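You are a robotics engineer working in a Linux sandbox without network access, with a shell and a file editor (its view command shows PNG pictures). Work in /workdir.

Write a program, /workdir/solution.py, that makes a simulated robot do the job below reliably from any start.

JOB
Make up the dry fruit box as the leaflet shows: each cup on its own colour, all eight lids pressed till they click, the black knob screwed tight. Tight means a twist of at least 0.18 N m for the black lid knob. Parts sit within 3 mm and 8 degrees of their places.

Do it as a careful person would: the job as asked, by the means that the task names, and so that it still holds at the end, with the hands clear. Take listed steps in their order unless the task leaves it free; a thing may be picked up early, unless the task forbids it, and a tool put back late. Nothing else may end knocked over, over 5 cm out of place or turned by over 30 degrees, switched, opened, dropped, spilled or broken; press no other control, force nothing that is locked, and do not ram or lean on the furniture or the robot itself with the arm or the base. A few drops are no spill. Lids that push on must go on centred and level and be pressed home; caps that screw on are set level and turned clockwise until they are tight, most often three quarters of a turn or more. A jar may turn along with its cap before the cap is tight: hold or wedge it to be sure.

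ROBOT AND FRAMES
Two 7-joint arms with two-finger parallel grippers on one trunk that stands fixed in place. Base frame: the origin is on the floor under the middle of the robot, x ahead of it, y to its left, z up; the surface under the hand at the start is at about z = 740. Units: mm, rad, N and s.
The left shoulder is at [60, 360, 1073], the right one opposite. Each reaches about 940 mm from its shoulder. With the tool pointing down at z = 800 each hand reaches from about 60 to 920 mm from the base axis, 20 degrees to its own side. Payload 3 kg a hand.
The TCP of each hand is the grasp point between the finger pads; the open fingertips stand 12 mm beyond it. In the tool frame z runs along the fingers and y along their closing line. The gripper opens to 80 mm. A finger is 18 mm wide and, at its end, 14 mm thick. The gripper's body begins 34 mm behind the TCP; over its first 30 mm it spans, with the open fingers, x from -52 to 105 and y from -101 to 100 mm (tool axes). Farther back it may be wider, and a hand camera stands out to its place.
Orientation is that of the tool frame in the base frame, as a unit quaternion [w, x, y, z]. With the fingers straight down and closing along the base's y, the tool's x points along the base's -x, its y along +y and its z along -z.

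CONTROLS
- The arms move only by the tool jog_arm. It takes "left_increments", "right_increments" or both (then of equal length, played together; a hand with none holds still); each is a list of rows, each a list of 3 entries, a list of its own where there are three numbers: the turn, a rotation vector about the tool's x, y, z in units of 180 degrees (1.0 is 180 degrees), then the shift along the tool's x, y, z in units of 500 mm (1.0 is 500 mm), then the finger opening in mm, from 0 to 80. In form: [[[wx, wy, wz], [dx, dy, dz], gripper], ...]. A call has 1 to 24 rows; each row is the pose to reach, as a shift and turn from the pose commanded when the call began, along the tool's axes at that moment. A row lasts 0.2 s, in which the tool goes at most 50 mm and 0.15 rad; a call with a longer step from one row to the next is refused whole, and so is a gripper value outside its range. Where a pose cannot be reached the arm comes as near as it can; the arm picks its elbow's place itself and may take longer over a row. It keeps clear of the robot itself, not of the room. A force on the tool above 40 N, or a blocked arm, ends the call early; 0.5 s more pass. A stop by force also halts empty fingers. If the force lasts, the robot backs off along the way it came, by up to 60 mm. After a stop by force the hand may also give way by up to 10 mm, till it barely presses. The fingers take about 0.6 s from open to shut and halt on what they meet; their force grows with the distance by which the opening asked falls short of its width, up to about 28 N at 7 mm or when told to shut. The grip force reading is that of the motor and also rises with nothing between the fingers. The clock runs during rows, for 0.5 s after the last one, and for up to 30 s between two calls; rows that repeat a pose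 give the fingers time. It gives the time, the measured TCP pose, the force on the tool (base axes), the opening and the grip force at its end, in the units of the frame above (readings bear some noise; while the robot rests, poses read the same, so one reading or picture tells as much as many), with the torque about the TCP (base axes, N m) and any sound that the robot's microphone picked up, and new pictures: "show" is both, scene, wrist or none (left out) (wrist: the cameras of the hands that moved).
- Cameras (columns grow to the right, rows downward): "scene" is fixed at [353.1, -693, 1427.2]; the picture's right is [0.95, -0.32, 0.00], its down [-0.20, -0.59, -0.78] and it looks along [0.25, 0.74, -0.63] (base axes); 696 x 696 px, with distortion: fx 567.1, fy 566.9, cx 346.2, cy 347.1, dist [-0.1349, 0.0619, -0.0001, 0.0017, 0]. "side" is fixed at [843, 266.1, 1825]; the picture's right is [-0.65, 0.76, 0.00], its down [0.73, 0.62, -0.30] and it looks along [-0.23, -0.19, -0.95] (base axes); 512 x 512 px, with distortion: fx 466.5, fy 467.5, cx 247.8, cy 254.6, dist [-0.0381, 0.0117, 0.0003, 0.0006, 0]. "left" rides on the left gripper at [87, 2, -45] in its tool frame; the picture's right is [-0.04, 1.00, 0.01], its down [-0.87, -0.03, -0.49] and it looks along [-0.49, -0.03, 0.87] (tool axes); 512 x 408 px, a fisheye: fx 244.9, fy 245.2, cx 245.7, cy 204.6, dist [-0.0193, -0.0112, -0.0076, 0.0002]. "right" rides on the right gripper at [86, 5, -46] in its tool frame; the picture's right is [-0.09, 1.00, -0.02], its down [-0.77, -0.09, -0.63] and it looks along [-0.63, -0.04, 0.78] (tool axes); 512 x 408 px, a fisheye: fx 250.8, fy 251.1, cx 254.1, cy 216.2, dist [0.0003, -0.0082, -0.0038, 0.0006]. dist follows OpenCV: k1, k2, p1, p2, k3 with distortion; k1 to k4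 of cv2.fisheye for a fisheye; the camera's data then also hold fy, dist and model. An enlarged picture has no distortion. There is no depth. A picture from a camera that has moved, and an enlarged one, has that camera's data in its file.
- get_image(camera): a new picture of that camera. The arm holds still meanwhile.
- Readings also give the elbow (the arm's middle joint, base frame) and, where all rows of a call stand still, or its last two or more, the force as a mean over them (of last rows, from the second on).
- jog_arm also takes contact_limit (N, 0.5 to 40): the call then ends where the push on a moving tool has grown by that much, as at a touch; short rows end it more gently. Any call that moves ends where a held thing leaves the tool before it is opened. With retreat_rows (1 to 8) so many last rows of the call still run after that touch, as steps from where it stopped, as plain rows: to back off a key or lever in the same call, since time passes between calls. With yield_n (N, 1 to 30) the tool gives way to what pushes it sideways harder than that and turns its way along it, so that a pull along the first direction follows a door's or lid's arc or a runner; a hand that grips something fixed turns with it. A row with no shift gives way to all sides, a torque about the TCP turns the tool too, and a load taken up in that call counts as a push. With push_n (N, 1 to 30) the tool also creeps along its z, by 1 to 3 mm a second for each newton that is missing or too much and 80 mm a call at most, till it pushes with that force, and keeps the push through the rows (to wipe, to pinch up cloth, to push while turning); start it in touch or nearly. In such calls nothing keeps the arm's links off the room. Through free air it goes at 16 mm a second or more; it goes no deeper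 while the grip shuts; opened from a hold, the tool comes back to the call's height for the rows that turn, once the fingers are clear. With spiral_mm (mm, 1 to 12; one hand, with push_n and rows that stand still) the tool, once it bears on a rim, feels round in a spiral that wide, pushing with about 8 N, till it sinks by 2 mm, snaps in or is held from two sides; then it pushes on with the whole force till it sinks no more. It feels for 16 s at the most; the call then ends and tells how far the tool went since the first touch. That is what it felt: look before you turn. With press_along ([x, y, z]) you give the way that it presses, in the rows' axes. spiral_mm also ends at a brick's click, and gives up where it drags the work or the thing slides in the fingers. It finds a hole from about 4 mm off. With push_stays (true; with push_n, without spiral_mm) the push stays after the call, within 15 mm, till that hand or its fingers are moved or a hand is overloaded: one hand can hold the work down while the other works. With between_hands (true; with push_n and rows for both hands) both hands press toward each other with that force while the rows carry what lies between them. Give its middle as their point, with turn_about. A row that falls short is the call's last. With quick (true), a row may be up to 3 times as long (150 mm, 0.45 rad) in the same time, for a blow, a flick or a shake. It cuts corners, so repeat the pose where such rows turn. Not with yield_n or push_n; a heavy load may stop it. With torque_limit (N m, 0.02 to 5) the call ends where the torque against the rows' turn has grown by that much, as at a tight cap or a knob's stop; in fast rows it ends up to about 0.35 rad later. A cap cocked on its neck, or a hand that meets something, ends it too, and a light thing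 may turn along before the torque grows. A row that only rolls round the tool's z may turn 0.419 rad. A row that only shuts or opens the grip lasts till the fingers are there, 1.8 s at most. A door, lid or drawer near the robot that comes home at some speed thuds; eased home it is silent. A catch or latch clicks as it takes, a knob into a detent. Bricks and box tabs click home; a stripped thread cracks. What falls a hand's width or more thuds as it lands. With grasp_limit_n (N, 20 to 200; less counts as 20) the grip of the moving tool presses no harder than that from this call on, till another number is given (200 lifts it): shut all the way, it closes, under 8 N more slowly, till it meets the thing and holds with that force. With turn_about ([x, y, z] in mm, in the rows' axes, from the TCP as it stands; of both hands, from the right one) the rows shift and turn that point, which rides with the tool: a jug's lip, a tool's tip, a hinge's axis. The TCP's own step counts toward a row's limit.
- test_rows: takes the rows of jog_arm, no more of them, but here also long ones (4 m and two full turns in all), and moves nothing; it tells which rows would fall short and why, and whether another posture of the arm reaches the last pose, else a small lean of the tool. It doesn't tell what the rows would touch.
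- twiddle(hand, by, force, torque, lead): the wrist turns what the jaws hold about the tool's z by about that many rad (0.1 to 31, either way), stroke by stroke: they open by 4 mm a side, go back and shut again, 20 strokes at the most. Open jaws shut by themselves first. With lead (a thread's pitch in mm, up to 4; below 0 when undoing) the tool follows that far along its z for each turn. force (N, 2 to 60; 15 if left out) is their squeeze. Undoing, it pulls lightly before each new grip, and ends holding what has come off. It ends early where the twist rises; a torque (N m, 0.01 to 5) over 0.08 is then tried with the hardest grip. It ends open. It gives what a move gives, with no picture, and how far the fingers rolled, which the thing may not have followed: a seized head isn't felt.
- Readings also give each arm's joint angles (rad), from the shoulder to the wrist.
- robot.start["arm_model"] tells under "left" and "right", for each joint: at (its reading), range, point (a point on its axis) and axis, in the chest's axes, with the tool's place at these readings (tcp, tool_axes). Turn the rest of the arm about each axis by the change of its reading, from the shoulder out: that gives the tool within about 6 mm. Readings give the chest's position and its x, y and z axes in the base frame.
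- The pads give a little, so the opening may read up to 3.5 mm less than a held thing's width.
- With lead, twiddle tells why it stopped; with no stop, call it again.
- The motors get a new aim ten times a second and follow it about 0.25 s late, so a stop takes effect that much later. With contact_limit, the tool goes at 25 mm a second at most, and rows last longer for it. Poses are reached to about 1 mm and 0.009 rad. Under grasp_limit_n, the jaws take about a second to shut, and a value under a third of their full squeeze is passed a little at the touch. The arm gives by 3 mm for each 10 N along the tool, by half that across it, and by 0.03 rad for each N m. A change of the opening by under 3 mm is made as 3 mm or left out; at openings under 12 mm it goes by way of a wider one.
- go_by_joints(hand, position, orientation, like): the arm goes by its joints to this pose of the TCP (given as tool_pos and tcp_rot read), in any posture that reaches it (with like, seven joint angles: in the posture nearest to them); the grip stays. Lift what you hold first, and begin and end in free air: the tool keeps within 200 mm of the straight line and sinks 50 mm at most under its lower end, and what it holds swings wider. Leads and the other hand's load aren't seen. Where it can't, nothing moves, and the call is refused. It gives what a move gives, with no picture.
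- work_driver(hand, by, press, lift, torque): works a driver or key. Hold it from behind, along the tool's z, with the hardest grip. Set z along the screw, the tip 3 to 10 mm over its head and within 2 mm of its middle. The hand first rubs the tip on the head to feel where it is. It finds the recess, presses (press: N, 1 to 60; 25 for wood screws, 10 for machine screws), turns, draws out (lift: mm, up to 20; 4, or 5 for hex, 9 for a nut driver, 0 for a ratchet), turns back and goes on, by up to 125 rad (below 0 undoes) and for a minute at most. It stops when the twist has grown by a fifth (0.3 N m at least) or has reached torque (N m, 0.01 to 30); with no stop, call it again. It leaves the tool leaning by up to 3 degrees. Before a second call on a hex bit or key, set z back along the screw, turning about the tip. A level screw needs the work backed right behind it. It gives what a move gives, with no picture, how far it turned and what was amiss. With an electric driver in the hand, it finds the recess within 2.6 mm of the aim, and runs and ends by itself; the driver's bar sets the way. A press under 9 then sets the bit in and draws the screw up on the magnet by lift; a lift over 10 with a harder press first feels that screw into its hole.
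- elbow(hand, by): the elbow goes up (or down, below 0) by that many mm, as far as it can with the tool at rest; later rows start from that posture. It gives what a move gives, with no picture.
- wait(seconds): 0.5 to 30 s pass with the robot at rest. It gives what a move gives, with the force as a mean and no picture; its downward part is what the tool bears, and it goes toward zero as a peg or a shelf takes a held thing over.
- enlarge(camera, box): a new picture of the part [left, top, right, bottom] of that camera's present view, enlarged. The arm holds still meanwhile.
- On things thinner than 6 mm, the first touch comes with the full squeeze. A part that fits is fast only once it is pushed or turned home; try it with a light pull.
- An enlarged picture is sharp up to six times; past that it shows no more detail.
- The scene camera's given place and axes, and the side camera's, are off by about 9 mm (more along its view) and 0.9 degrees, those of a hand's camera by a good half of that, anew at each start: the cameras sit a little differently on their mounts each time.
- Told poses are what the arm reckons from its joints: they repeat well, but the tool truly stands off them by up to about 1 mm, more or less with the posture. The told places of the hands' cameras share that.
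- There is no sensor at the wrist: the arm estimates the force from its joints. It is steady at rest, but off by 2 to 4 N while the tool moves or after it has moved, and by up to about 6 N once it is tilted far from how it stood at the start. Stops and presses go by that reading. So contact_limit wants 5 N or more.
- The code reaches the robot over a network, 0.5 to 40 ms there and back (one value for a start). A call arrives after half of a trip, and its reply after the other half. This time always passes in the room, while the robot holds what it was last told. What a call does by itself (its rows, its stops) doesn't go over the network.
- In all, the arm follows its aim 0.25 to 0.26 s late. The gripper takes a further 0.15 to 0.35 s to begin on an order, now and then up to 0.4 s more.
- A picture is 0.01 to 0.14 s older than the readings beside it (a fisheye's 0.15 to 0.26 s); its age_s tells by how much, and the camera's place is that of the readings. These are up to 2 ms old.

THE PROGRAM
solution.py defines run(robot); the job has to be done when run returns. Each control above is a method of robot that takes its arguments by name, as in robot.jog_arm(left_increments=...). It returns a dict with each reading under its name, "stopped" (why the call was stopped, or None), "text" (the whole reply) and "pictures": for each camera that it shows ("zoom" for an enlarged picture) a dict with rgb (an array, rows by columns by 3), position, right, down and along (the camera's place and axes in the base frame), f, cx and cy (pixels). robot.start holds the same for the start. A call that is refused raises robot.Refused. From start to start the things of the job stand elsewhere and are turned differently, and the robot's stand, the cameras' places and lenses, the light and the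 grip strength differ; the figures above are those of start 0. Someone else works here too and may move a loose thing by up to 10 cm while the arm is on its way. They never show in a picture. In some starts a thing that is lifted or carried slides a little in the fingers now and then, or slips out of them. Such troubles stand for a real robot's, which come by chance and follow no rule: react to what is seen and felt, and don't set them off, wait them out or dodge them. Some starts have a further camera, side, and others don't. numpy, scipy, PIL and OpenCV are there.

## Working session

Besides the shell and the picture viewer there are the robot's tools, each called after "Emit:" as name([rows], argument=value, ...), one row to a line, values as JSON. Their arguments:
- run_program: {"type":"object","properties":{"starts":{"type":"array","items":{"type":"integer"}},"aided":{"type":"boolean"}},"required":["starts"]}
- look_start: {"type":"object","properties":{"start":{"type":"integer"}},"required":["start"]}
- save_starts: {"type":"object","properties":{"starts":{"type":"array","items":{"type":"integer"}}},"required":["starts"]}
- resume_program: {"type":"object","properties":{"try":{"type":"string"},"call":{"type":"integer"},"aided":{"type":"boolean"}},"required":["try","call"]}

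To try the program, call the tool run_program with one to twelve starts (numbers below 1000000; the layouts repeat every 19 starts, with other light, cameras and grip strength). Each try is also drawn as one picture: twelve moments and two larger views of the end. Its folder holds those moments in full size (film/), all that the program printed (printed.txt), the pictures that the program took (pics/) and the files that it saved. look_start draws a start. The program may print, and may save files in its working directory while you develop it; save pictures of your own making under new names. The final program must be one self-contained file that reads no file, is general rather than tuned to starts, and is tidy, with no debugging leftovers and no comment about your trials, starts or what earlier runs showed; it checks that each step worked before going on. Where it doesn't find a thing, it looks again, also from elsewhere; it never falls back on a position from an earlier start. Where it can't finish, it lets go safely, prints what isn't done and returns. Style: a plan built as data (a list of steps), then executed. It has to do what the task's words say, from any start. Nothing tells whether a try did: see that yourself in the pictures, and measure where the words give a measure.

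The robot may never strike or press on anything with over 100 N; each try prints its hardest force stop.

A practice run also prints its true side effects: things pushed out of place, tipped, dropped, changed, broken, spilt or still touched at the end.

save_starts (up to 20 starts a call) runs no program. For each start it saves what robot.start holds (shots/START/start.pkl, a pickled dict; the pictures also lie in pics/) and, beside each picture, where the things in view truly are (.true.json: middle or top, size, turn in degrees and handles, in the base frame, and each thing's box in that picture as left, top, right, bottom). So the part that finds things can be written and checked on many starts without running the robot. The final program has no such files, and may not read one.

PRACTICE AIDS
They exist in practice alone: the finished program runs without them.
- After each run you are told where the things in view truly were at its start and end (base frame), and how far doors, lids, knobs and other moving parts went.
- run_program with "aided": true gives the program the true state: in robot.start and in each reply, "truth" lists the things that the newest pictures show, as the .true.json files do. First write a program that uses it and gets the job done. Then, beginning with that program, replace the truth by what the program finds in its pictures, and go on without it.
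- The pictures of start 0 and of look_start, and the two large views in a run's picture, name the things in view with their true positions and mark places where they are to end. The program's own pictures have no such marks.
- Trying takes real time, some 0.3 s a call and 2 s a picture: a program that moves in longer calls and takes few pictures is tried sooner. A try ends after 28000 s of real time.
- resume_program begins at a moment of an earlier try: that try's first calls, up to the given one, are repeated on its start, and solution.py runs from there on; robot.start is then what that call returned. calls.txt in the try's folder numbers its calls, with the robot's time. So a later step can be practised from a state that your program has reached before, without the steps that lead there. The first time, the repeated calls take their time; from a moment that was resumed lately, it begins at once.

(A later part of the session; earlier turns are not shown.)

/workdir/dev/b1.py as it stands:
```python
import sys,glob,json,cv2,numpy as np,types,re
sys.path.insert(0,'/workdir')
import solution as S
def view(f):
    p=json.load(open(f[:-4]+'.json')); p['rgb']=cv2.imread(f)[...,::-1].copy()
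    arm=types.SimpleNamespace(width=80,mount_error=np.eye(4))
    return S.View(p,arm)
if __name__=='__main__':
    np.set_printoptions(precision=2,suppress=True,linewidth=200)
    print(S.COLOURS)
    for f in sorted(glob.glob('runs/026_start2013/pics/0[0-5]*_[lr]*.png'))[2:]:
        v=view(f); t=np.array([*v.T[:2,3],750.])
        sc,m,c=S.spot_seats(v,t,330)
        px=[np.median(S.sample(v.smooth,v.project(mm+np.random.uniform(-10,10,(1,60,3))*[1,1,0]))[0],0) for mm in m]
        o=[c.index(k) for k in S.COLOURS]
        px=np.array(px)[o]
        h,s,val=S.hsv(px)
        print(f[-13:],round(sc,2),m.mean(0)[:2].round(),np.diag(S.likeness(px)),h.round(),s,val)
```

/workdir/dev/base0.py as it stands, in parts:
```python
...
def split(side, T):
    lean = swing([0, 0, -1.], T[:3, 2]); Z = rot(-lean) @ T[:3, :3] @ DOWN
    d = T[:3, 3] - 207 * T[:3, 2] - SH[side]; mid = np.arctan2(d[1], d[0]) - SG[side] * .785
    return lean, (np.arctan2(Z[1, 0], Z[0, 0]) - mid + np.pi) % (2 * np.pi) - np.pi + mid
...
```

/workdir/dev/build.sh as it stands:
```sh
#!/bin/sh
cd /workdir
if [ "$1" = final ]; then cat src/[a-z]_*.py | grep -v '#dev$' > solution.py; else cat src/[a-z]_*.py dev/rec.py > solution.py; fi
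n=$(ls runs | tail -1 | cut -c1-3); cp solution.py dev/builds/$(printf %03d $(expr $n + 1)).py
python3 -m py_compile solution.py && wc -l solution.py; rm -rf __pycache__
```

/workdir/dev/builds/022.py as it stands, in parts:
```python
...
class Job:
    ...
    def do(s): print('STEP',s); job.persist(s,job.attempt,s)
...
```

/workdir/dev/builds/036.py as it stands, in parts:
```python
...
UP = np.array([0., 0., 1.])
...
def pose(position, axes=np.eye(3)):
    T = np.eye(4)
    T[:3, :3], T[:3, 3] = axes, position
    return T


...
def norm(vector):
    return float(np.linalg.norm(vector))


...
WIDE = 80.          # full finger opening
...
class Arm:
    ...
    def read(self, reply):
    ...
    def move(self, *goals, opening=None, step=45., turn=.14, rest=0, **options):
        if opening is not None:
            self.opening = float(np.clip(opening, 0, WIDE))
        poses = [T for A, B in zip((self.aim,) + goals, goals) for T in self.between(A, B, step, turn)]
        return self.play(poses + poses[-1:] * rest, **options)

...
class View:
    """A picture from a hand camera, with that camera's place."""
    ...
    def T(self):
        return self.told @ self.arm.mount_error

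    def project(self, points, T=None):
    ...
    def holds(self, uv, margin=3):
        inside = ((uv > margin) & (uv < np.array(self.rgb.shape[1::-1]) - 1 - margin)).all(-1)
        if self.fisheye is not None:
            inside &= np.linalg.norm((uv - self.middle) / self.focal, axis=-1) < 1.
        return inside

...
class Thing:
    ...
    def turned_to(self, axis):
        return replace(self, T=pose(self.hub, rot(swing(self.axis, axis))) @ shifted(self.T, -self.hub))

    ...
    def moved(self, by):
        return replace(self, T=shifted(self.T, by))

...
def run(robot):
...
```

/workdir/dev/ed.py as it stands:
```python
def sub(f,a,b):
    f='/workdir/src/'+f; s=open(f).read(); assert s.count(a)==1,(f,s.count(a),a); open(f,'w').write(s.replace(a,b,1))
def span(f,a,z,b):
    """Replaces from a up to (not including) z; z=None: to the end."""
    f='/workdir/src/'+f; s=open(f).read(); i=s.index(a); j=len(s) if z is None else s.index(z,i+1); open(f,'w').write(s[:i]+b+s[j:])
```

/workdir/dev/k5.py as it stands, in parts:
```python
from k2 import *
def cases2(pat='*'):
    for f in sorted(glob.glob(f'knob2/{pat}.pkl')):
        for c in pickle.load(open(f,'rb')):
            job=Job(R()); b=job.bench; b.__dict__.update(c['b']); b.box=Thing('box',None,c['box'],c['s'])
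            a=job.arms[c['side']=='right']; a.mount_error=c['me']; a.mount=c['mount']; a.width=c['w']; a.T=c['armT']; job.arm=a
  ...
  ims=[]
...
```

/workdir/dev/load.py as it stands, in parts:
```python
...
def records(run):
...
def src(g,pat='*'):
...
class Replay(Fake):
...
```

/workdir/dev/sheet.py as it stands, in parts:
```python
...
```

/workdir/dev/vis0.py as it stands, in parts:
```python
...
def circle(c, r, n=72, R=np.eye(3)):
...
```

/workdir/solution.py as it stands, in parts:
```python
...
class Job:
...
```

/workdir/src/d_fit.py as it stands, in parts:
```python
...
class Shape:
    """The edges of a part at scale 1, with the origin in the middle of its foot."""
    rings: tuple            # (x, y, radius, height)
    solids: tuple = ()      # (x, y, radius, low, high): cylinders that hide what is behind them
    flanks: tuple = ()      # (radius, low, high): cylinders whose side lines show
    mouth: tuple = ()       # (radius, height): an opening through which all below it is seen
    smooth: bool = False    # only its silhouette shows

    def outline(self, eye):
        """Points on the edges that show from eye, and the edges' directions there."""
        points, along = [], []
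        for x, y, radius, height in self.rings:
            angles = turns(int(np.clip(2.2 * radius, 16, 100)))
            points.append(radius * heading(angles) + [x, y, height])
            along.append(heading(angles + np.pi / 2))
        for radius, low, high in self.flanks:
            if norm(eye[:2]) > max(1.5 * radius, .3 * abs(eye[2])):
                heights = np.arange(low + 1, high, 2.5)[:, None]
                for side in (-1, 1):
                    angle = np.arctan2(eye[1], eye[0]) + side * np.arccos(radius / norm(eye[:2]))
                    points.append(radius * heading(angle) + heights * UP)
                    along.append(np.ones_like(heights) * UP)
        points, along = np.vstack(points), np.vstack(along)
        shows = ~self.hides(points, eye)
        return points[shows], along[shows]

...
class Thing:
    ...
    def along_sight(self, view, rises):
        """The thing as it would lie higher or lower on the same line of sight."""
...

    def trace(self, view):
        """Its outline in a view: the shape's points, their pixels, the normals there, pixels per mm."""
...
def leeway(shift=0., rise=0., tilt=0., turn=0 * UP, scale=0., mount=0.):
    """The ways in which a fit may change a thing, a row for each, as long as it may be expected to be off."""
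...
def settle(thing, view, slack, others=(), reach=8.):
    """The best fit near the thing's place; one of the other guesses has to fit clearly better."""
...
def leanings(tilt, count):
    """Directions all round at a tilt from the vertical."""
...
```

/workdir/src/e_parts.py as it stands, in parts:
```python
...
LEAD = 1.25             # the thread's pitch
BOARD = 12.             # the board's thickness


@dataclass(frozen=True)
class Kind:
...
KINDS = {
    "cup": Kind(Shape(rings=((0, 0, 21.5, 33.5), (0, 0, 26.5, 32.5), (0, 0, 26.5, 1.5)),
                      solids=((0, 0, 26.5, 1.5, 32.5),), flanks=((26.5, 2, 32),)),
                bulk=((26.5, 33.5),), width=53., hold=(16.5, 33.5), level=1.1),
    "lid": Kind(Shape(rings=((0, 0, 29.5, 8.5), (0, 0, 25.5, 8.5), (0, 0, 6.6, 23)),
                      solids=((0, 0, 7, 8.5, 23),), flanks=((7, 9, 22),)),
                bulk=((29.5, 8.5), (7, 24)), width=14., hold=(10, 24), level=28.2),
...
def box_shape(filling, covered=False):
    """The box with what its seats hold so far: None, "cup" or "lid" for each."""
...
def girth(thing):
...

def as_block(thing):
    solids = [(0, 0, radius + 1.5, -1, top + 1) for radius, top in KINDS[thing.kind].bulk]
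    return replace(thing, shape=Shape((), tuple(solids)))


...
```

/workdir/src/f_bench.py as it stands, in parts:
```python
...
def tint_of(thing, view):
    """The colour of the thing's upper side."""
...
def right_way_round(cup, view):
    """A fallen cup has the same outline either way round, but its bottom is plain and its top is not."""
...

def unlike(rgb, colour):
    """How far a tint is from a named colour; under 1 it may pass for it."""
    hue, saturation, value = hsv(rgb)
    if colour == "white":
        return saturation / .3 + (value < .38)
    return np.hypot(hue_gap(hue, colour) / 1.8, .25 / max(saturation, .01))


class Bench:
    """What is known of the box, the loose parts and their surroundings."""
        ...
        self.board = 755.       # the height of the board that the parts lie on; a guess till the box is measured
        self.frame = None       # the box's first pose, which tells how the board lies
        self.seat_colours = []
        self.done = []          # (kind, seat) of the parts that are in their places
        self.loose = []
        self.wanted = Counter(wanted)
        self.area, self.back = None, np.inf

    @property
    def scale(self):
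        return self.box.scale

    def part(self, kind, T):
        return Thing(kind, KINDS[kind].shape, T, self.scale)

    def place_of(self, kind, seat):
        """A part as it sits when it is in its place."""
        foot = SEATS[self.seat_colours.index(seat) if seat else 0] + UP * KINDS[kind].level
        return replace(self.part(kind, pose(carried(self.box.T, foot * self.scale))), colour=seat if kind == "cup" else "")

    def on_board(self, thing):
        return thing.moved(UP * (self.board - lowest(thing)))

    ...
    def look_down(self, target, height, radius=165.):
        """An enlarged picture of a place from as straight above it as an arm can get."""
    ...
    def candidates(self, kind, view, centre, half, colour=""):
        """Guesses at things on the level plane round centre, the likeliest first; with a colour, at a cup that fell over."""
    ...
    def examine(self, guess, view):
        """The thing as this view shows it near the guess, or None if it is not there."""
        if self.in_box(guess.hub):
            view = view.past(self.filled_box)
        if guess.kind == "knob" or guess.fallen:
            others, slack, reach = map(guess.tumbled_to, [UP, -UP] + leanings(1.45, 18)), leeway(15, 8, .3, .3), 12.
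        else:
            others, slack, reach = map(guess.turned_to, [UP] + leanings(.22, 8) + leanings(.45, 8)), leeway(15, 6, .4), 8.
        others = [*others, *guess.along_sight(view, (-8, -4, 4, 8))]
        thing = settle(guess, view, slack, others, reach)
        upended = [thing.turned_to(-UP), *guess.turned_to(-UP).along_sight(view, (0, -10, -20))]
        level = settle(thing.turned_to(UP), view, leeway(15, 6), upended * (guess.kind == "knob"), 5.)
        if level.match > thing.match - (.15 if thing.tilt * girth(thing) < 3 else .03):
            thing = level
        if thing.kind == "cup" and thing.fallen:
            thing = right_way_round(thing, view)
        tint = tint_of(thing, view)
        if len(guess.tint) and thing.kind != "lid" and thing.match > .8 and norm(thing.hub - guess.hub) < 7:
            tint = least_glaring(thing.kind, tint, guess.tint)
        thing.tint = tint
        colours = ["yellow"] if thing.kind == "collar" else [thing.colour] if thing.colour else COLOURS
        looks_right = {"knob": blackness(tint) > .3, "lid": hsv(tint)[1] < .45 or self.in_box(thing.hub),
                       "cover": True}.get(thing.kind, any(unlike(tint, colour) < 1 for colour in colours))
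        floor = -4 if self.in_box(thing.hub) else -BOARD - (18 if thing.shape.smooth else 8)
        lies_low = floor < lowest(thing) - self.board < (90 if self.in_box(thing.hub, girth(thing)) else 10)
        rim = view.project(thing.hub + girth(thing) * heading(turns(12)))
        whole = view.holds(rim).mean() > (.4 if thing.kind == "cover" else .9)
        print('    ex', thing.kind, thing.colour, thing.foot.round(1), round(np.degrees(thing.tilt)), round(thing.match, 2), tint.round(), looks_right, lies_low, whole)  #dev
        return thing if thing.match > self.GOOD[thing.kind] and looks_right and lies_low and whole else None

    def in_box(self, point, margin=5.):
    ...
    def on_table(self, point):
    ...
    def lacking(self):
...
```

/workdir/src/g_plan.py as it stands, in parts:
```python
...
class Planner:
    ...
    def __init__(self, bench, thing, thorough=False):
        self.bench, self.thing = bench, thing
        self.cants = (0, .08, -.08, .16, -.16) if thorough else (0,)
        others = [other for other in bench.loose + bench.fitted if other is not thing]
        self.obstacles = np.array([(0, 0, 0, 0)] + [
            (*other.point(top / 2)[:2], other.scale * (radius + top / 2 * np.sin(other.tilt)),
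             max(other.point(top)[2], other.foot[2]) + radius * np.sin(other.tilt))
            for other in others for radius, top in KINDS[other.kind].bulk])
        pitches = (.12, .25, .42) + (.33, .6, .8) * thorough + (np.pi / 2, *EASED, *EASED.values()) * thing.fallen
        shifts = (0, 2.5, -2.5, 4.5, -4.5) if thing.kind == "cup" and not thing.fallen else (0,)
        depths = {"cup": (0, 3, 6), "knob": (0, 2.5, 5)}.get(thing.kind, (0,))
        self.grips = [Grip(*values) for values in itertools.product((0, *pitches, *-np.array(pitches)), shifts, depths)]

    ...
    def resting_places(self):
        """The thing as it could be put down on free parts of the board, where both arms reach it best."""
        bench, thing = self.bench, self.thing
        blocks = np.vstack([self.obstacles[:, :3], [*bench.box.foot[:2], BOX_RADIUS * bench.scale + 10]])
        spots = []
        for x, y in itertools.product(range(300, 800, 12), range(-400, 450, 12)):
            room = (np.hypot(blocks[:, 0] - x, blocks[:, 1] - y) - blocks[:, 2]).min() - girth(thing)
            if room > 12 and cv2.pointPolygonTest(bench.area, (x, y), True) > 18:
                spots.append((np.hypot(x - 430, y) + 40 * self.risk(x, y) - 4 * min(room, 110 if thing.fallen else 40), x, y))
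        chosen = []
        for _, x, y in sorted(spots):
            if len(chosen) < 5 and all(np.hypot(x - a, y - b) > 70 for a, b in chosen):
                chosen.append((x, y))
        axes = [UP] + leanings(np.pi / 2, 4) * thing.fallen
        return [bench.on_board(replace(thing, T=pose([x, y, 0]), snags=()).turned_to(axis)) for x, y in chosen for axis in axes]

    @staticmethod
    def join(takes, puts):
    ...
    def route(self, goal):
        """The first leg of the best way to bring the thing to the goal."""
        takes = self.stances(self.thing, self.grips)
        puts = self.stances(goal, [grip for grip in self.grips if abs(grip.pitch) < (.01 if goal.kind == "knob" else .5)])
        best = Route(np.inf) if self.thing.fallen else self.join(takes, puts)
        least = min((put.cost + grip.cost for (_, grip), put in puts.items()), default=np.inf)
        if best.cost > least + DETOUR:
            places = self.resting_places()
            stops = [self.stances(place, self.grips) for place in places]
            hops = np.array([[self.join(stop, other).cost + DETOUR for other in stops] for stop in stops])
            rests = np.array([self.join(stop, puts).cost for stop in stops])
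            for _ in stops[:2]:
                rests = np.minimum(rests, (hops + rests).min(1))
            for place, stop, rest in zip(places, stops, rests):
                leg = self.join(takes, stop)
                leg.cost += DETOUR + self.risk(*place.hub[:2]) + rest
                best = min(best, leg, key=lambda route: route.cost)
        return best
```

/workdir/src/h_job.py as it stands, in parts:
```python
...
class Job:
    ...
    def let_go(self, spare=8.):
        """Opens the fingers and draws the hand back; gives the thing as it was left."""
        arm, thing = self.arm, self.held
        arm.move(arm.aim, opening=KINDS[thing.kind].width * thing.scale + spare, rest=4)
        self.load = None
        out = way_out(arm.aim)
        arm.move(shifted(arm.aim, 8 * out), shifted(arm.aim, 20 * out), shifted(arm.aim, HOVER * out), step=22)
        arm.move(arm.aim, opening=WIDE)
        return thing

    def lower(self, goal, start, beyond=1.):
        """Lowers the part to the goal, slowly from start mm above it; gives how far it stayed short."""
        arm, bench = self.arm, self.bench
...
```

View /tmp/m.png

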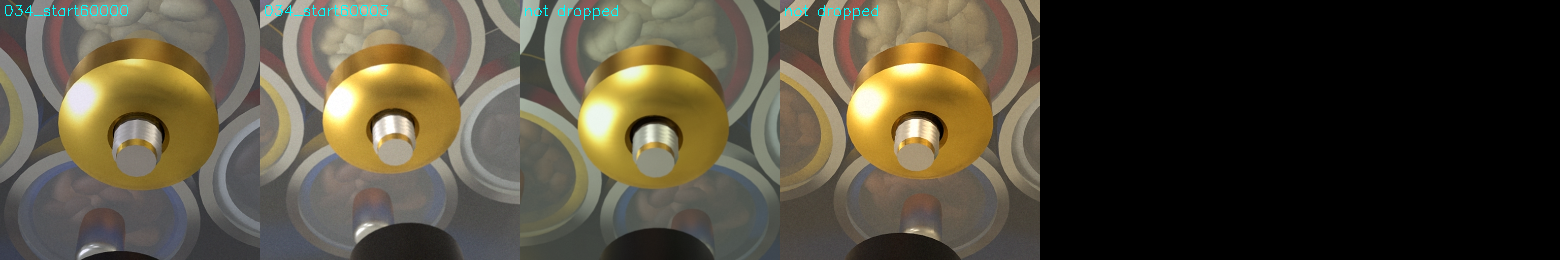

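```bash
cd /workdir/dev; cat resume.py; cat k6.py; ls -t *.py | head -12; grep -n "KINDS\[[a-z.]*kind\]\.\(width\|hold\)" ../src/*.py; sed -n 255,275p ../runs/036_start60023/calls.txt; ls ../runs/036_start60023/pics | grep png | tr '\n' ' ' | cut -c900-1500
```

```text
"""usage: resume.py run call 'code'  -> writes solution.py that restores the job's state and runs code"""
from load import *
import subprocess,base64
rn,n,code=sys.argv[1],int(sys.argv[2]),sys.argv[3]
g,job,V,rec,fr=replay(rn,n); b=job.bench
th=lambda t:t and (t.kind,t.T,t.colour,t.match,tuple(getattr(t,'tint',())))
st=dict(rec[0][2]); st.pop('truth',0); st['pictures']={c:{**st['pictures'][c],'rgb':None} for c in ('left','right')}
S=dict(start=st,me=[a.mount_error for a in job.arms],op=[a.opening for a in job.arms],box=b.box.T,s=b.scale,loose=[th(t) for t in b.loose],load=th(job.load),arm=job.arm and job.arm.side,
 b={k:getattr(b,k) for k in ('board','frame','seat_colours','done','wanted','area','back')},last={**[r for _,_,r in rec[:n+1] if isinstance(r,dict) and 't' in r][-1],'pictures':0,'truth':0})
for i,a in enumerate(job.arms):
    rows=[kw[a.side+'_increments'] for _,kw,_ in rec[:n+1] if a.side+'_increments' in kw]; S['op'][i]=rows[-1][-1][2]
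subprocess.run('/workdir/dev/build.sh'); s=open('/workdir/solution.py').read()
new=f'''
def restore(robot):
    import pickle,base64
    S=pickle.loads(base64.b64decode({base64.b64encode(pickle.dumps(S))!r}))
    for p in S['start']['pictures'].values(): p['rgb']=np.zeros((408,512,3),np.uint8)
    robot.start=S['start']; job=Job(robot); b=job.bench; b.__dict__.update(S['b'])
    for a,m,o in zip(job.arms,S['me'],S['op']):
        a.mount_error=m; a.opening=o; a.read(S['last']); a.aim=a.T
        if a.side==S['arm']: job.arm=a
    b.box=Thing('box',box_shape([None]*7),S['box'],S['s'])
    th=lambda t:t and replace(b.part(t[0],t[1]),colour=t[2],match=t[3],tint=t[4])
    b.loose=list(map(th,S['loose'])); job.load=th(S['load']); return job
def run(robot):
    job=restore(robot); b=bench=job.bench; todo=PLAN[len(b.done):]; step=todo[0]; goal=b.place_of(step.kind,step.seat)
    def do(s): print('STEP',s); job.persist(s,job.attempt,s)
    def drop(s,off,up=0):
        print('STEP',s); job.fetch(job.choose(s),s); a=job.arm; a.move(shifted(a.aim,[*off,up]),rest=1); a.move(a.aim,opening=a.width+12,rest=5); print('TROUBLE dropped on purpose'); job.recover()
'''+''.join('    '+l+'\n' for l in code.split('\n'))
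s=s.replace('# ---- development shim',new+'# ---- development shim'); open('/workdir/solution.py','w').write(s)
open(sorted(glob.glob('/workdir/dev/builds/*'))[-1],'w').write(s)
from k5 import *
for f,c,job,v,g in cases2(sys.argv[1]):
    b=job.bench; o=io.StringIO()
    with contextlib.redirect_stdout(o): r=b.examine(g,v)
    m=float(re.search(r'\] \d+ ([\d.]+)',o.getvalue())[1])
    if m>.69 or c['res']: print(f,c['n'],c['tag'],c['res'] and round(c['res'][1],2),bool(r),o.getvalue().strip()[:90],flush=True)
final_036.py
final_034.py
p1.py
j2.py
j1.py
b7.py
b6.py
b5.py
b4.py
odd2.py
b3.py
b2.py
../src/g_plan.py:27:        low, high = np.array(KINDS[thing.kind].hold) * thing.scale
../src/g_plan.py:101:        opening = KINDS[thing.kind].width * thing.scale + (3 if seat else 8)
../src/h_job.py:63:        return bool(self.load) and self.arm.width > KINDS[self.load.kind].width * self.load.scale - 7 and self.arm.squeeze > 8
../src/h_job.py:139:        arm, width = self.arm, KINDS[thing.kind].width * thing.scale
../src/h_job.py:187:        arm.move(arm.aim, opening=KINDS[thing.kind].width * thing.scale + spare, rest=4)
255 451.5 s jog_arm
256 452.7 s jog_arm
257 455.8 s jog_arm
258 455.9 s enlarge
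259 461.3 s jog_arm
260 461.3 s enlarge
261 466.3 s jog_arm
262 471.0 s jog_arm
263 472.0 s jog_arm
264 472.0 s enlarge
265 473.5 s jog_arm
266 475.2 s jog_arm
267 477.1 s jog_arm
268 478.3 s jog_arm
269 480.6 s jog_arm
270 480.7 s enlarge
271 480.8 s enlarge
272 480.9 s enlarge
273 482.3 s jog_arm
274 484.1 s jog_arm
275 486.2 s jog_arm
ng 229_zoom.png 235_zoom.png 236_zoom.png 244_zoom.png 245_right.png 247_zoom.png 253_zoom.png 254_zoom.png 264_zoom.png 265_right.png 267_zoom.png 274_zoom.png 275_zoom.png 276_zoom.png 284_zoom.png 287_zoom.png 297_zoom.png 299_zoom.png 304_zoom.png 310_zoom.png 311_zoom.png 312_zoom.png 320_zoom.png 323_zoom.png 329_zoom.png 330_zoom.png 337_zoom.png 338_right.png 341_zoom.png 347_zoom.png 348_zoom.png 356_zoom.png 357_right.png 361_zoom.png 367_zoom.png 368_zoom.png 369_zoom.png 377_zoom.png 380_zoom.png 382_zoom.png 385_zoom.png 387_zoom.png 390_zoom.png 392_zoom.png 396_zoom.png 398_zoom.
```

```bash
cd /workdir; cp -r src dev/src_036; cd dev; python3 - <<'EOF'
from ed import *
sub('d_fit.py','''    smooth: bool = False    # only its silhouette shows
''','''    smooth: bool = False    # only its silhouette shows
    below: tuple = ()       # the rings that show from below, where they are others
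''')
sub('d_fit.py','''        points, along = [], []
        for x, y, radius, height in self.rings:''','''        if self.below and eye[2] < 0:
            return Shape(self.below).outline(eye)
        points, along = [], []
        for x, y, radius, height in self.rings:''')
sub('d_fit.py','''    @property
    def hub(self):''','''    @property
    def upturned(self):
        """Whether it is a small lid that has to be held by its rim."""
        return self.kind == "lid" and self.tilt > .85

    @property
    def hub(self):''')
sub('e_parts.py','''solids=((0, 0, 7, 8.5, 23),), flanks=((7, 9, 22),)),''','''solids=((0, 0, 7, 8.5, 23),), flanks=((7, 9, 22),), below=((0, 0, 29.2, 0), (0, 0, 6.6, 7.5))),''')
sub('e_parts.py','''BOARD = 12.             # the board's thickness
''','''BOARD = 12.             # the board's thickness
ON_ITS_KNOB = 2.54      # the tilt of a small lid that lies upside down
ON_EDGE = 1.05          # a tilt from which it drops the right way up
''')
sub('e_parts.py','''def as_block(thing):''','''def grasp(thing):
    """The thing's width where the fingers take it, and the heights between which they do."""
    kind = KINDS[thing.kind]
    return np.array((59., -4, 12.5) if thing.upturned else (kind.width, *kind.hold)) * thing.scale


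def as_block(thing):''')
sub('g_plan.py','''low, high = np.array(KINDS[thing.kind].hold) * thing.scale''','''_, low, high = grasp(thing)''')
sub('g_plan.py','''KINDS[thing.kind].width * thing.scale + (3''','''grasp(thing)[0] + (3''')
sub('h_job.py','''KINDS[self.load.kind].width * self.load.scale - 7''','''grasp(self.load)[0] - 7''')
sub('h_job.py','''self.arm, KINDS[thing.kind].width * thing.scale''','''self.arm, grasp(thing)[0]''')
sub('h_job.py','''KINDS[thing.kind].width * thing.scale + spare''','''grasp(thing)[0] + spare''')
sub('f_bench.py','''        if thing.kind == "cup" and thing.fallen:
            thing = right_way_round(thing, view)
''','''        if thing.kind == "cup" and thing.fallen:
            thing = right_way_round(thing, view)
        if thing.kind == "lid" and thing.match < .88 and not thing.upturned:
            middle, = guess.along_sight(view, [0 if self.in_box(guess.hub) else self.board + 14 - guess.hub[2]])
            first, *others = map(middle.turned_to, leanings(ON_ITS_KNOB, 12))
            thing = max(thing, settle(first, view, leeway(15, 8, .2), others, 12.), key=lambda found: found.match)
''')
EOF
./build.sh; cat > u1.py <<'EOF'
from b1 import *
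import time,io,contextlib
from collections import Counter
np.set_printoptions(precision=2,suppress=True,linewidth=200)
S.View.behind_fingers=lambda self,p: np.zeros(p.shape[:-1],bool)
P=np.array([594,77,771.])
def bench():
    b=S.Bench([], [('lid','')]); b.box=S.Thing('box',S.box_shape([None]*7),S.pose([733,-24,760.5]),1.065); b.board=757.3; b.frame=b.box.T
    b.seat_colours=list(S.COLOURS); return b
if __name__=='__main__':
  out=[]
  for f in sorted(glob.glob('/workdir/runs/036_start60023/pics/*.png')):
    n=int(f.split('/')[-1][:3])
    if n<290 or 340<n<381: continue
    v=view(f); uv=v.project(P)
    if v.holds(uv,30):
        b=bench(); c=b.candidates('lid',v,np.array([*P[:2],b.board-3]),280)
        c=[g for g in c if b.on_table(g.hub)]
        near=[(i,g) for i,g in enumerate(c) if np.linalg.norm((g.hub-P)[:2])<35]
        print(n,len(c),[(i,g.hub.round()) for i,g in near])
        for i,g in near[:1] or [(0,b.part('lid',S.pose([*P[:2],b.board-3])))]:
            t0=time.time(); t=b.examine(g,v); print(round(time.time()-t0,1), t and t.axis)
            r=np.linalg.norm(v.project(P+v.T[:3,0]*45)-uv)
            M=np.array([[r/190,0,uv[0]-r],[0,r/190,uv[1]-r]])
            im=cv2.warpAffine(v.rgb,M,(380,380),flags=cv2.INTER_CUBIC|cv2.WARP_INVERSE_MAP)
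            if t:
                for p in (t.trace(v)[1]-uv+r)*190/r: cv2.circle(im,tuple(int(x) for x in p.round()),1,(255,0,0),-1)
            cv2.putText(im,f'{n}',(3,15),0,.5,(255,255,0)); out.append(im)
  out=out[:12]; out+= [out[0]*0]*(-len(out)%4)
  cv2.imwrite('/tmp/m.png',np.vstack([np.hstack(out[i:i+4]) for i in range(0,len(out),4)])[...,::-1])
EOF
python3 u1.py
```

```text
1738 solution.py
297 8 [(1, array([584.,  91., 763.]))]
    ex lid  [587.3  87.6 778. ] 149 1.0 [106.  94.  77.] True True True
0.1 [ 0.33 -0.41 -0.85]
382 5 [(0, array([590.,  91., 763.]))]
    ex lid  [589.7  88.2 778.9] 149 0.95 [144. 140. 119.] True True True
0.1 [ 0.33 -0.4  -0.85]
385 3 []
    ex lid  [588.2  75.1 773.7] 145 0.57 [106. 103.  83.] True True True
0.1 None
387 5 [(0, array([586.,  87., 763.]))]
    ex lid  [583.1  78.7 784.8] 148 0.99 [110. 107.  90.] True True True
0.1 [ 0.34 -0.4  -0.85]
390 3 [(0, array([586.,  89., 763.]))]
    ex lid  [589.   89.8 777. ] 148 0.94 [121. 107.  89.] True True True
0.1 [ 0.34 -0.4  -0.85]
392 6 [(0, array([590.,  87., 763.]))]
    ex lid  [584.5  93.3 779.3] 147 0.93 [146. 125. 103.] True True True
0.1 [ 0.32 -0.43 -0.84]
438 6 [(0, array([592.,  75., 763.]))]
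    ex lid  [594.5  76.4 774.9] 147 0.95 [113.  99.  84.] True True True
0.1 [ 0.36 -0.41 -0.84]
446 8 [(0, array([596.,  71., 763.]))]
    ex lid  [591.3  79.5 777.4] 148 0.95 [152. 131. 107.] True True True
0.1 [ 0.32 -0.41 -0.85]
452 6 [(0, array([588.,  91., 763.]))]
    ex lid  [584.1  82.1 786.7] 148 1.0 [102.  93.  75.] True True True
0.1 [ 0.34 -0.41 -0.85]
476 4 [(0, array([586.,  89., 763.]))]
    ex lid  [588.   89.5 777.4] 148 0.95 [128. 119. 101.] True True True
0.1 [ 0.34 -0.4  -0.85]
484 6 [(0, array([590.,  87., 763.]))]
    ex lid  [585.3  92.4 779.8] 148 0.97 [131. 113.  93.] True True True
0.1 [ 0.32 -0.42 -0.85]
489 4 [(0, array([584.,  89., 763.]))]
    ex lid  [584.3  82.  789. ] 148 0.99 [109. 108.  91.] True True True
0.1 [ 0.34 -0.41 -0.85]
```

View /tmp/m.png

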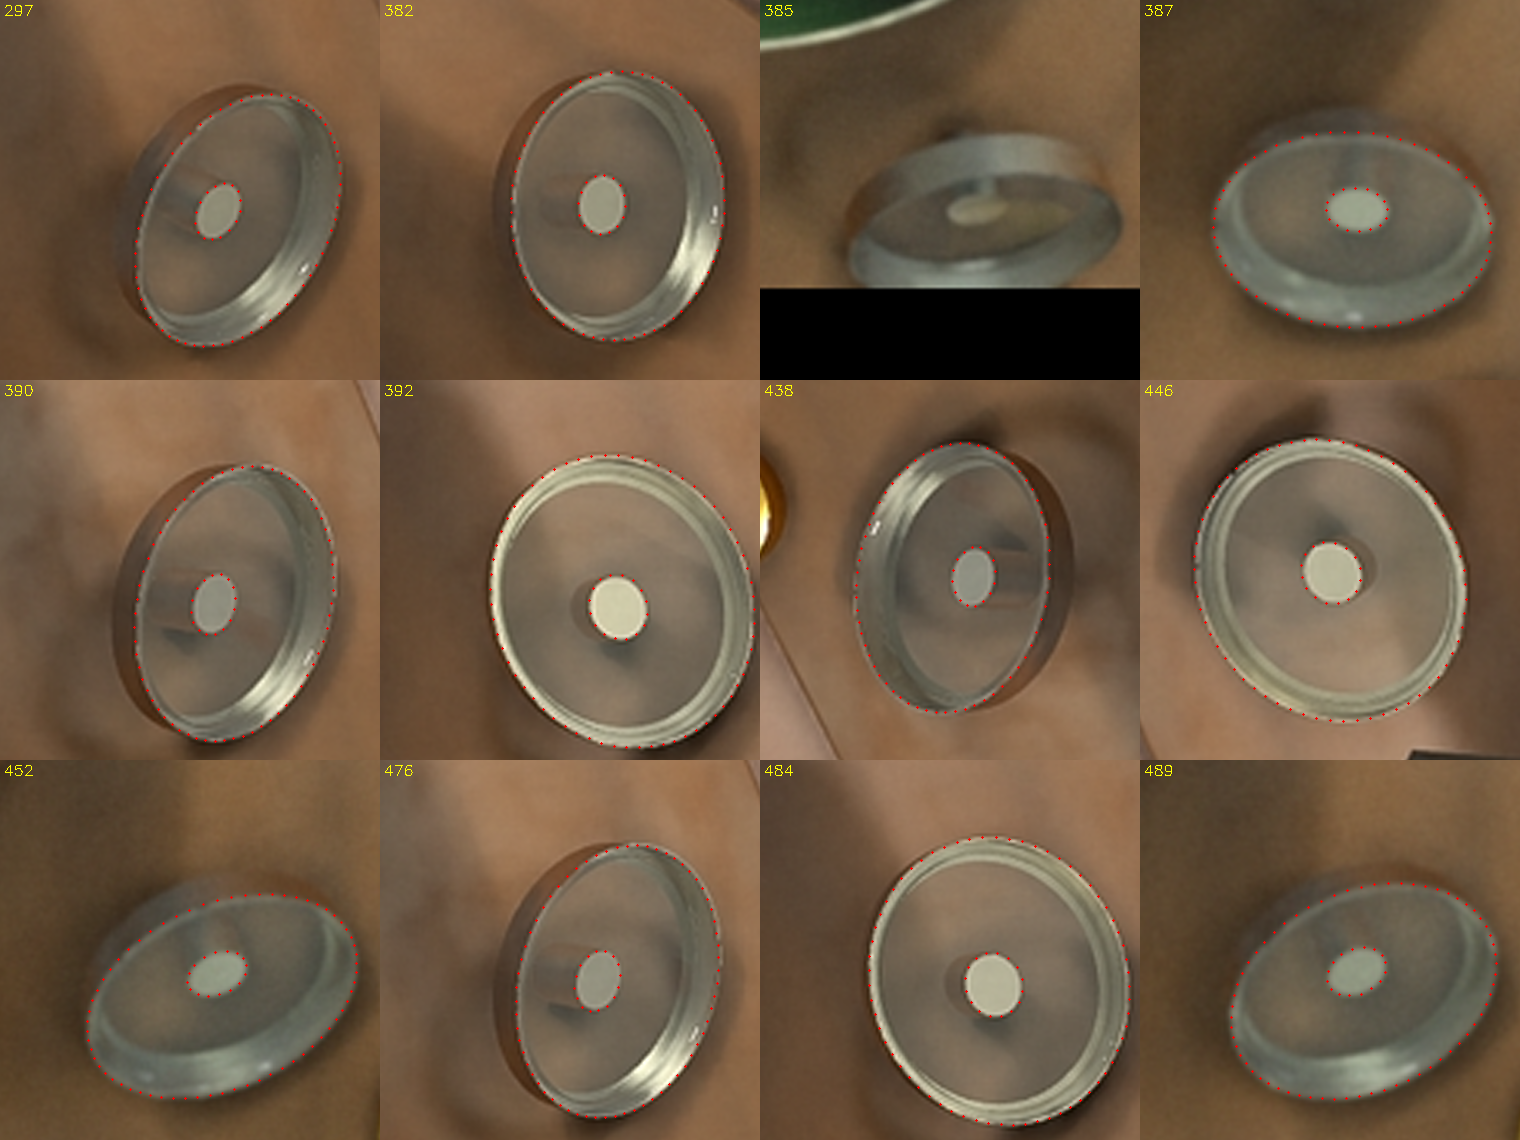

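```bash
cd /workdir/dev; python3 - <<'EOF'
from ed import *
sub('e_parts.py',''', below=((0, 0, 29.2, 0), (0, 0, 6.6, 7.5))),''',''',
                      below=((0, 0, 29.2, 0), *[(0, 0, 6.6, 7.5)] * 3)),''')
sub('e_parts.py','ON_ITS_KNOB = 2.54 ','ON_ITS_KNOB = 2.58 ')
sub('f_bench.py','''            thing = max(thing, settle(first, view, leeway(15, 8, .2), others, 12.), key=lambda found: found.match)
''','''            upturned = settle(first, view, leeway(15, 8, .2), others, 12.)
            if upturned.match > max(thing.match + .1, .85) and abs(upturned.tilt - ON_ITS_KNOB) < .25:
                thing = upturned
''')
sub('g_plan.py','''        shifts = (0, 2.5,''','''        if thing.upturned:
            pitches = (.12, .25, 1.55, 1.7, 2.05, 2.15, 2.35, ON_ITS_KNOB)
        shifts = (0, 2.5,''')
sub('g_plan.py','''        axes = [UP] + leanings(np.pi / 2, 4) * thing.fallen
''','''        axes = [UP] + leanings(np.pi / 2, 4) * thing.fallen
        if thing.upturned:
            axes = leanings(ON_EDGE, 4) + leanings(ON_ITS_KNOB, 4)
''')
sub('g_plan.py','''            rests = np.array([self.join(stop, puts).cost for stop in stops])
''','''            rests = np.array([0. if on_edge(place) else self.join(stop, puts).cost for place, stop in zip(places, stops)])
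''')
sub('e_parts.py','''def as_block(thing):''','''def on_edge(thing):
    return thing.upturned and thing.tilt < ON_EDGE + .2


def as_block(thing):''')
sub('h_job.py','''        arm.move(arm.aim, opening=WIDE)
        return thing
''','''        arm.move(arm.aim, opening=WIDE)
        if on_edge(thing):
            return self.bench.on_board(thing.turned_to(UP).moved(-.85 * girth(thing) * thing.axis))
        return thing
''')
EOF
./build.sh; cat load.py; cat k5.py | head -40
```

```text
1751 solution.py
import pickle,cv2,numpy as np,glob,sys,re
sys.path.insert(0,'/workdir/dev')
from sheet import sheet
np.set_printoptions(suppress=True,linewidth=200,precision=2)
def records(run):
    out=[]
    with open(glob.glob(f'/workdir/runs/{run}/rec.pkl')[0],'rb') as f:
        while True:
            try: n,kw,r=pickle.load(f)
            except EOFError: break
            if isinstance(r,dict):
                for p in r['pictures'].values(): p['rgb']=cv2.imdecode(p['rgb'],-1)
            out.append((n,kw,r))
    return out
class Fake:
    class Refused(Exception): pass
    def __init__(s,rec): s.start=rec[0][2]
def src(g,pat='*'):
    for f in sorted(glob.glob(f'/workdir/src/{pat}.py')): exec(compile(open(f).read(),f,'exec'),g)
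def draw(v, Ps, k=2, col=(0,255,255)):
    im = cv2.resize(v.rgb, None, fx=k, fy=k, interpolation=cv2.INTER_CUBIC)
    for P in Ps:
        for u in v.project(P):
            if np.abs(u).max()<3000: cv2.circle(im, tuple(np.round(((u + .5) * k - .5)*4).astype(int)), 6, col, -1, cv2.LINE_AA, 2)
    return im
def tagged(run,g):
    rec=records(run); rb=Fake(rec); A={s:g['Arm'](rb,s) for s in ('left','right')}; out=[]; tag=''
    for l in open(f'/workdir/runs/{run}/printed.txt'):
        m=re.match(r'  #(\d+) (enlarge|get_image)',l)
        if m:
            last=[r for n,kw,r in rec[:int(m[1])] if isinstance(r,dict) and 't' in r][-1]
            for a in A.values(): a.read(last)
            n,kw,r=rec[int(m[1])]; v=g['View'](list(r['pictures'].values())[0],A[kw['camera']]); v.tag=tag.strip(); v.n=int(m[1]); out.append(v)
        elif not l.startswith('  #'): tag=l
    return rec,A,out
def recal(run,g,tag='cal'):
    """Calibration from the recorded box views of a run."""
    rec,A,V=tagged(run,g); b=g['Bench'](list(A.values()))
    it=iter(V); b.look_down=lambda *a,**k: next(it)
    for a in A.values():
        a.move=lambda *x,**k: None; a.look=lambda *x,**k: next(it)
    import io,contextlib
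    with contextlib.redirect_stdout(io.StringIO()): b.find_box()
    return rec,A,list(it),b
class End(BaseException): pass
class Replay(Fake):
    def __init__(s,rec,stop=None): s.rec=rec; s.start=rec[0][2]; s.n=0; s.stop=stop or len(rec)-1
    def __getattr__(s,name):
        def call(**kw):
            s.n+=1
            if s.n>s.stop: raise End()
            n,k,r=s.rec[s.n]
            if n!=name: raise End(f'diverged at {s.n}: {name} vs {n}')
            if isinstance(r,str): raise s.Refused(r)
            return r
        return call
def replay(run,stop=None,quiet=True):
    """Runs the try's own program on its record, up to a call; gives its globals, job, views by call, record, frames."""
    import io,contextlib,types
    rec=records(run); code=open(f'/workdir/dev/builds/{run[:3]}.py').read().split('# ---- development shim')[0]
    m=types.ModuleType('sol'); sys.modules['sol']=m; g=m.__dict__; exec(compile(code,'sol','exec'),g)
    rb=Replay(rec,stop); views={}; init=g['View'].__init__; jobs=[]; jinit=g['Job'].__init__
    def vi(s,*a,**k):
        init(s,*a,**k)
        if len(a)<3: views[rb.n]=s
    g['View'].__init__=vi; g['Job'].__init__=lambda s,r:(jobs.append(s),jinit(s,r))[1]
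    frames={}
    try:
        with contextlib.redirect_stdout(io.StringIO()) if quiet else contextlib.nullcontext(): g['run'](rb)
    except End as e:
        if str(e): print(e)
        tb=e.__traceback__
        while tb: frames[tb.tb_frame.f_code.co_name]=tb.tb_frame.f_locals; tb=tb.tb_next
    g['View'].__init__=init
    return g,jobs[0],views,rec,frames
def truth(rec,n,name=''):
    for k in range(n,-1,-1):
        r=rec[k][2]
        if isinstance(r,dict) and r.get('truth'): return [t for t in r['truth'] if name in t['name']]
from k2 import *
def cases2(pat='*'):
    for f in sorted(glob.glob(f'knob2/{pat}.pkl')):
        for c in pickle.load(open(f,'rb')):
            job=Job(R()); b=job.bench; b.__dict__.update(c['b']); b.box=Thing('box',None,c['box'],c['s'])
            a=job.arms[c['side']=='right']; a.mount_error=c['me']; a.mount=c['mount']; a.width=c['w']; a.T=c['armT']; job.arm=a
            yield f[6:-4],c,job,View(c['pic'],a),b.part('knob',c['T'])
if __name__=='__main__':
  ims=[]
  for f,c,job,v,g in cases2('*1[23][09]'):
    if np.hypot(*(g.hub[:2]-[690,-417]))<25:
        b=job.bench; o=io.StringIO()
        with contextlib.redirect_stdout(o): b.examine(g,v)
        t=b.part('knob',pose([690.5,-417,776],rot([np.pi,0,0]))); s=settle(t,v,leeway(15,1),[],5)
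        print(f,c['n'],c['tag'],o.getvalue()[:50],'| true',s.foot,round(s.match,2),'dist',round(norm(v.T[:3,3]-s.hub)),'ang',round(np.degrees(np.arccos(unit(v.T[:3,3]-s.hub)[2]))))
        im=draw(v,[carried(s.T,s.trace(v)[0][::2]*s.scale)],1); ims.append((255*(im/255)**.55).astype(np.uint8))
  sheet(ims,'/tmp/s.png',5,380)
```

```bash
cd /workdir/dev; cat > u2.py <<'EOF'
from load import *
import io,contextlib,types,copy,time
N=types.ModuleType('new'); sys.modules['new']=N; src(N.__dict__)
def conv(o,C):
    n=C.__new__(C); n.__dict__.update(o.__dict__); return n
def one(run):
    rec=records(run); code=open(f'/workdir/dev/builds/{run[:3]}.py').read().split('# ---- development shim')[0]
    m=types.ModuleType('sol'); sys.modules['sol']=m; g=m.__dict__; exec(compile(code,'sol','exec'),g)
    rb=Replay(rec); ex=g['Bench'].examine; stats=[]; st=N.settle
    def settle(*a,**k):
        r=st(*a,**k)
        if a[0].upturned: stats.append((round(r.match,2),round(r.tilt,2),rb.n))
        return r
    N.settle=settle
    def examine(b,guess,v):
        r=ex(b,guess,v)
        if guess.kind=='lid':
            nb=conv(b,N.Bench); nb.box=conv(b.box,N.Thing)
            t=nb.examine(nb.part('lid',guess.T),conv(v,N.View))
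            if t and t.upturned: print('FALSE',run,rb.n,t.match,t.foot,r and r.match,file=sys.stderr)
        return r
    g['Bench'].examine=examine
    try:
        with contextlib.redirect_stdout(io.StringIO()): g['run'](rb)
    except End as e: pass
    N.settle=st
    print(run,len(stats),sorted(stats)[-3:],flush=True)
for p in sys.argv[1:]:
    for d in sorted(glob.glob(f'/workdir/runs/{p}')): one(d.split('/')[-1])
EOF
(timeout 560 python3 u2.py '035_*' '028_*' > /tmp/a.txt 2>&1 &) ; timeout 560 python3 u2.py '033_*' '025_*'; cat /tmp/a.txt
```

```text
033_start30026 51 [(0.75, 2.74, 123), (0.83, 2.76, 113), (0.84, 2.21, 37)]
033_start30045 21 [(0.66, 2.85, 38), (0.79, 2.55, 41), (0.79, 2.68, 35)]
033_start39998 21 [(0.7, 2.85, 37), (0.8, 2.29, 41), (0.81, 2.56, 41)]
033_start39999 12 [(0.49, 2.55, 41), (0.6, 2.71, 41), (0.75, 2.77, 38)]
033_start40001 67 [(0.81, 2.2, 36), (0.81, 2.52, 57), (0.87, 2.78, 137)]
033_start40003 22 [(0.7, 2.47, 36), (0.84, 2.5, 42), (0.91, 2.74, 36)]
033_start40006 18 [(0.69, 2.72, 39), (0.71, 2.15, 42), (0.76, 2.88, 35)]
033_start40008 13 [(0.78, 2.54, 38), (0.81, 2.56, 40), (0.83, 2.55, 33)]
033_start40012 53 [(0.81, 2.16, 49), (0.81, 2.16, 49), (0.81, 2.16, 49)]
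035_start60001 22 [(0.68, 2.98, 91), (0.69, 2.44, 34), (0.87, 2.5, 325)]
035_start60002 36 [(0.74, 2.58, 39), (0.82, 2.86, 33), (0.84, 2.47, 39)]
035_start60004 56 [(0.65, 2.69, 38), (0.73, 2.59, 35), (0.81, 2.45, 41)]
035_start60009 14 [(0.62, 2.43, 34), (0.62, 2.69, 37), (0.84, 2.6, 37)]
035_start60010 12 [(0.73, 2.54, 35), (0.76, 2.62, 35), (0.84, 2.43, 42)]
035_start60011 19 [(0.71, 2.63, 41), (0.74, 2.59, 34), (0.87, 2.66, 37)]
Traceback (most recent call last):
  File "/workdir/dev/u2.py", line 29, in <module>
    for d in sorted(glob.glob(f'/workdir/runs/{p}')): one(d.split('/')[-1])
                                                      ~~~^^^^^^^^^^^^^^^^^^
  File "/workdir/dev/u2.py", line 7, in one
    rec=records(run); code=open(f'/workdir/dev/builds/{run[:3]}.py').read().split('# ---- development shim')[0]
                           ~~~~^^^^^^^^^^^^^^^^^^^^^^^^^^^^^^^^^^^^^
FileNotFoundError: [Errno 2] No such file or directory: '/workdir/dev/builds/028.py'
```

```bash
cd /workdir/dev; python3 - <<'EOF'
from ed import *
span('f_bench.py','''        if thing.kind == "lid" and thing.match < .88''','''        tint = tint_of(thing, view)''','''        if thing.kind == "lid" and self.done and thing.part in self.lacking():
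            middle, = guess.along_sight(view, [0 if self.in_box(guess.hub) else self.board + 14 - guess.hub[2]])
            thing = right_way_up(thing, middle, view)
''')
sub('f_bench.py','''def unlike(rgb, colour):''','''def right_way_up(lid, guess, view):
    """The lid, or one that lies upside down near the guess if that fits clearly better."""
    first, *others = map(guess.turned_to, leanings(ON_ITS_KNOB, 12))
    upturned = settle(first, view, leeway(15, 8, .2), others, 12.)
    return upturned if upturned.match > max(lid.match + .1, .88) and abs(upturned.tilt - ON_ITS_KNOB) < .2 else lid


def unlike(rgb, colour):''')
EOF
./build.sh; sed -i "s/b.seat_colours=list(S.COLOURS); return b/b.seat_colours=list(S.COLOURS); b.done=[('cup','red')]; return b/" u1.py; python3 u1.py | grep " ex "; pkill -f u2.py; grep -n "" ../runs/036_start60023/calls.txt | sed -n '1,2p;276,296p'
python3 - <<'EOF'
s=open('/workdir/solution.py').read()
new='''
def run(robot):
    job=Job(robot); b=job.bench
    b.look_down(np.array([594,77,758.]),300)
'''
open('/workdir/solution.py','w').write(s.replace('# ---- development shim',new+'# ---- development shim'))
EOF
```

```text
1755 solution.py
    ex lid  [587.2  87.7 777.5] 149 0.96 [105.  94.  77.] True True True
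    ex lid  [589.7  88.2 778.7] 149 0.97 [145. 140. 119.] True True True
    ex lid  [579.7  84.6 760.4] 0 0.27 [97. 84. 67.] True True False
    ex lid  [583.1  78.8 784.5] 148 0.99 [110. 107.  90.] True True True
    ex lid  [588.6  89.8 775.8] 149 0.97 [121. 106.  89.] True True True
    ex lid  [583.5  93.5 780. ] 144 0.88 [147. 126. 102.] True True True
    ex lid  [594.3  76.4 774.3] 147 0.93 [113.  99.  83.] True True True
    ex lid  [591.4  79.4 777.2] 149 0.88 [152. 131. 107.] True True True
    ex lid  [584.1  82.3 786.2] 148 1.0 [102.  93.  75.] True True True
    ex lid  [587.8  89.5 776.8] 149 0.93 [128. 117. 100.] True True True
    ex lid  [585.3  92.3 779.4] 148 1.0 [130. 113.  93.] True True True
    ex lid  [584.3  82.3 787.8] 148 0.97 [109. 108.  91.] True True True
1:1 2.6 s jog_arm
2:2 6.5 s jog_arm
276:276 489.1 s jog_arm
277:277 491.6 s jog_arm
278:278 493.1 s jog_arm
279:279 494.4 s jog_arm
280:280 494.4 s enlarge
281:281 498.4 s jog_arm
282:282 498.4 s enlarge
283:283 500.1 s jog_arm
284:284 501.4 s jog_arm
285:285 503.4 s jog_arm
286:286 504.7 s jog_arm
287:287 508.2 s jog_arm
288:288 508.3 s enlarge
289:289 508.4 s enlarge
290:290 509.8 s jog_arm
291:291 512.5 s jog_arm
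292:292 514.9 s jog_arm
293:293 516.8 s jog_arm
294:294 518.1 s jog_arm
295:295 519.3 s jog_arm
296:296 519.3 s enlarge
```

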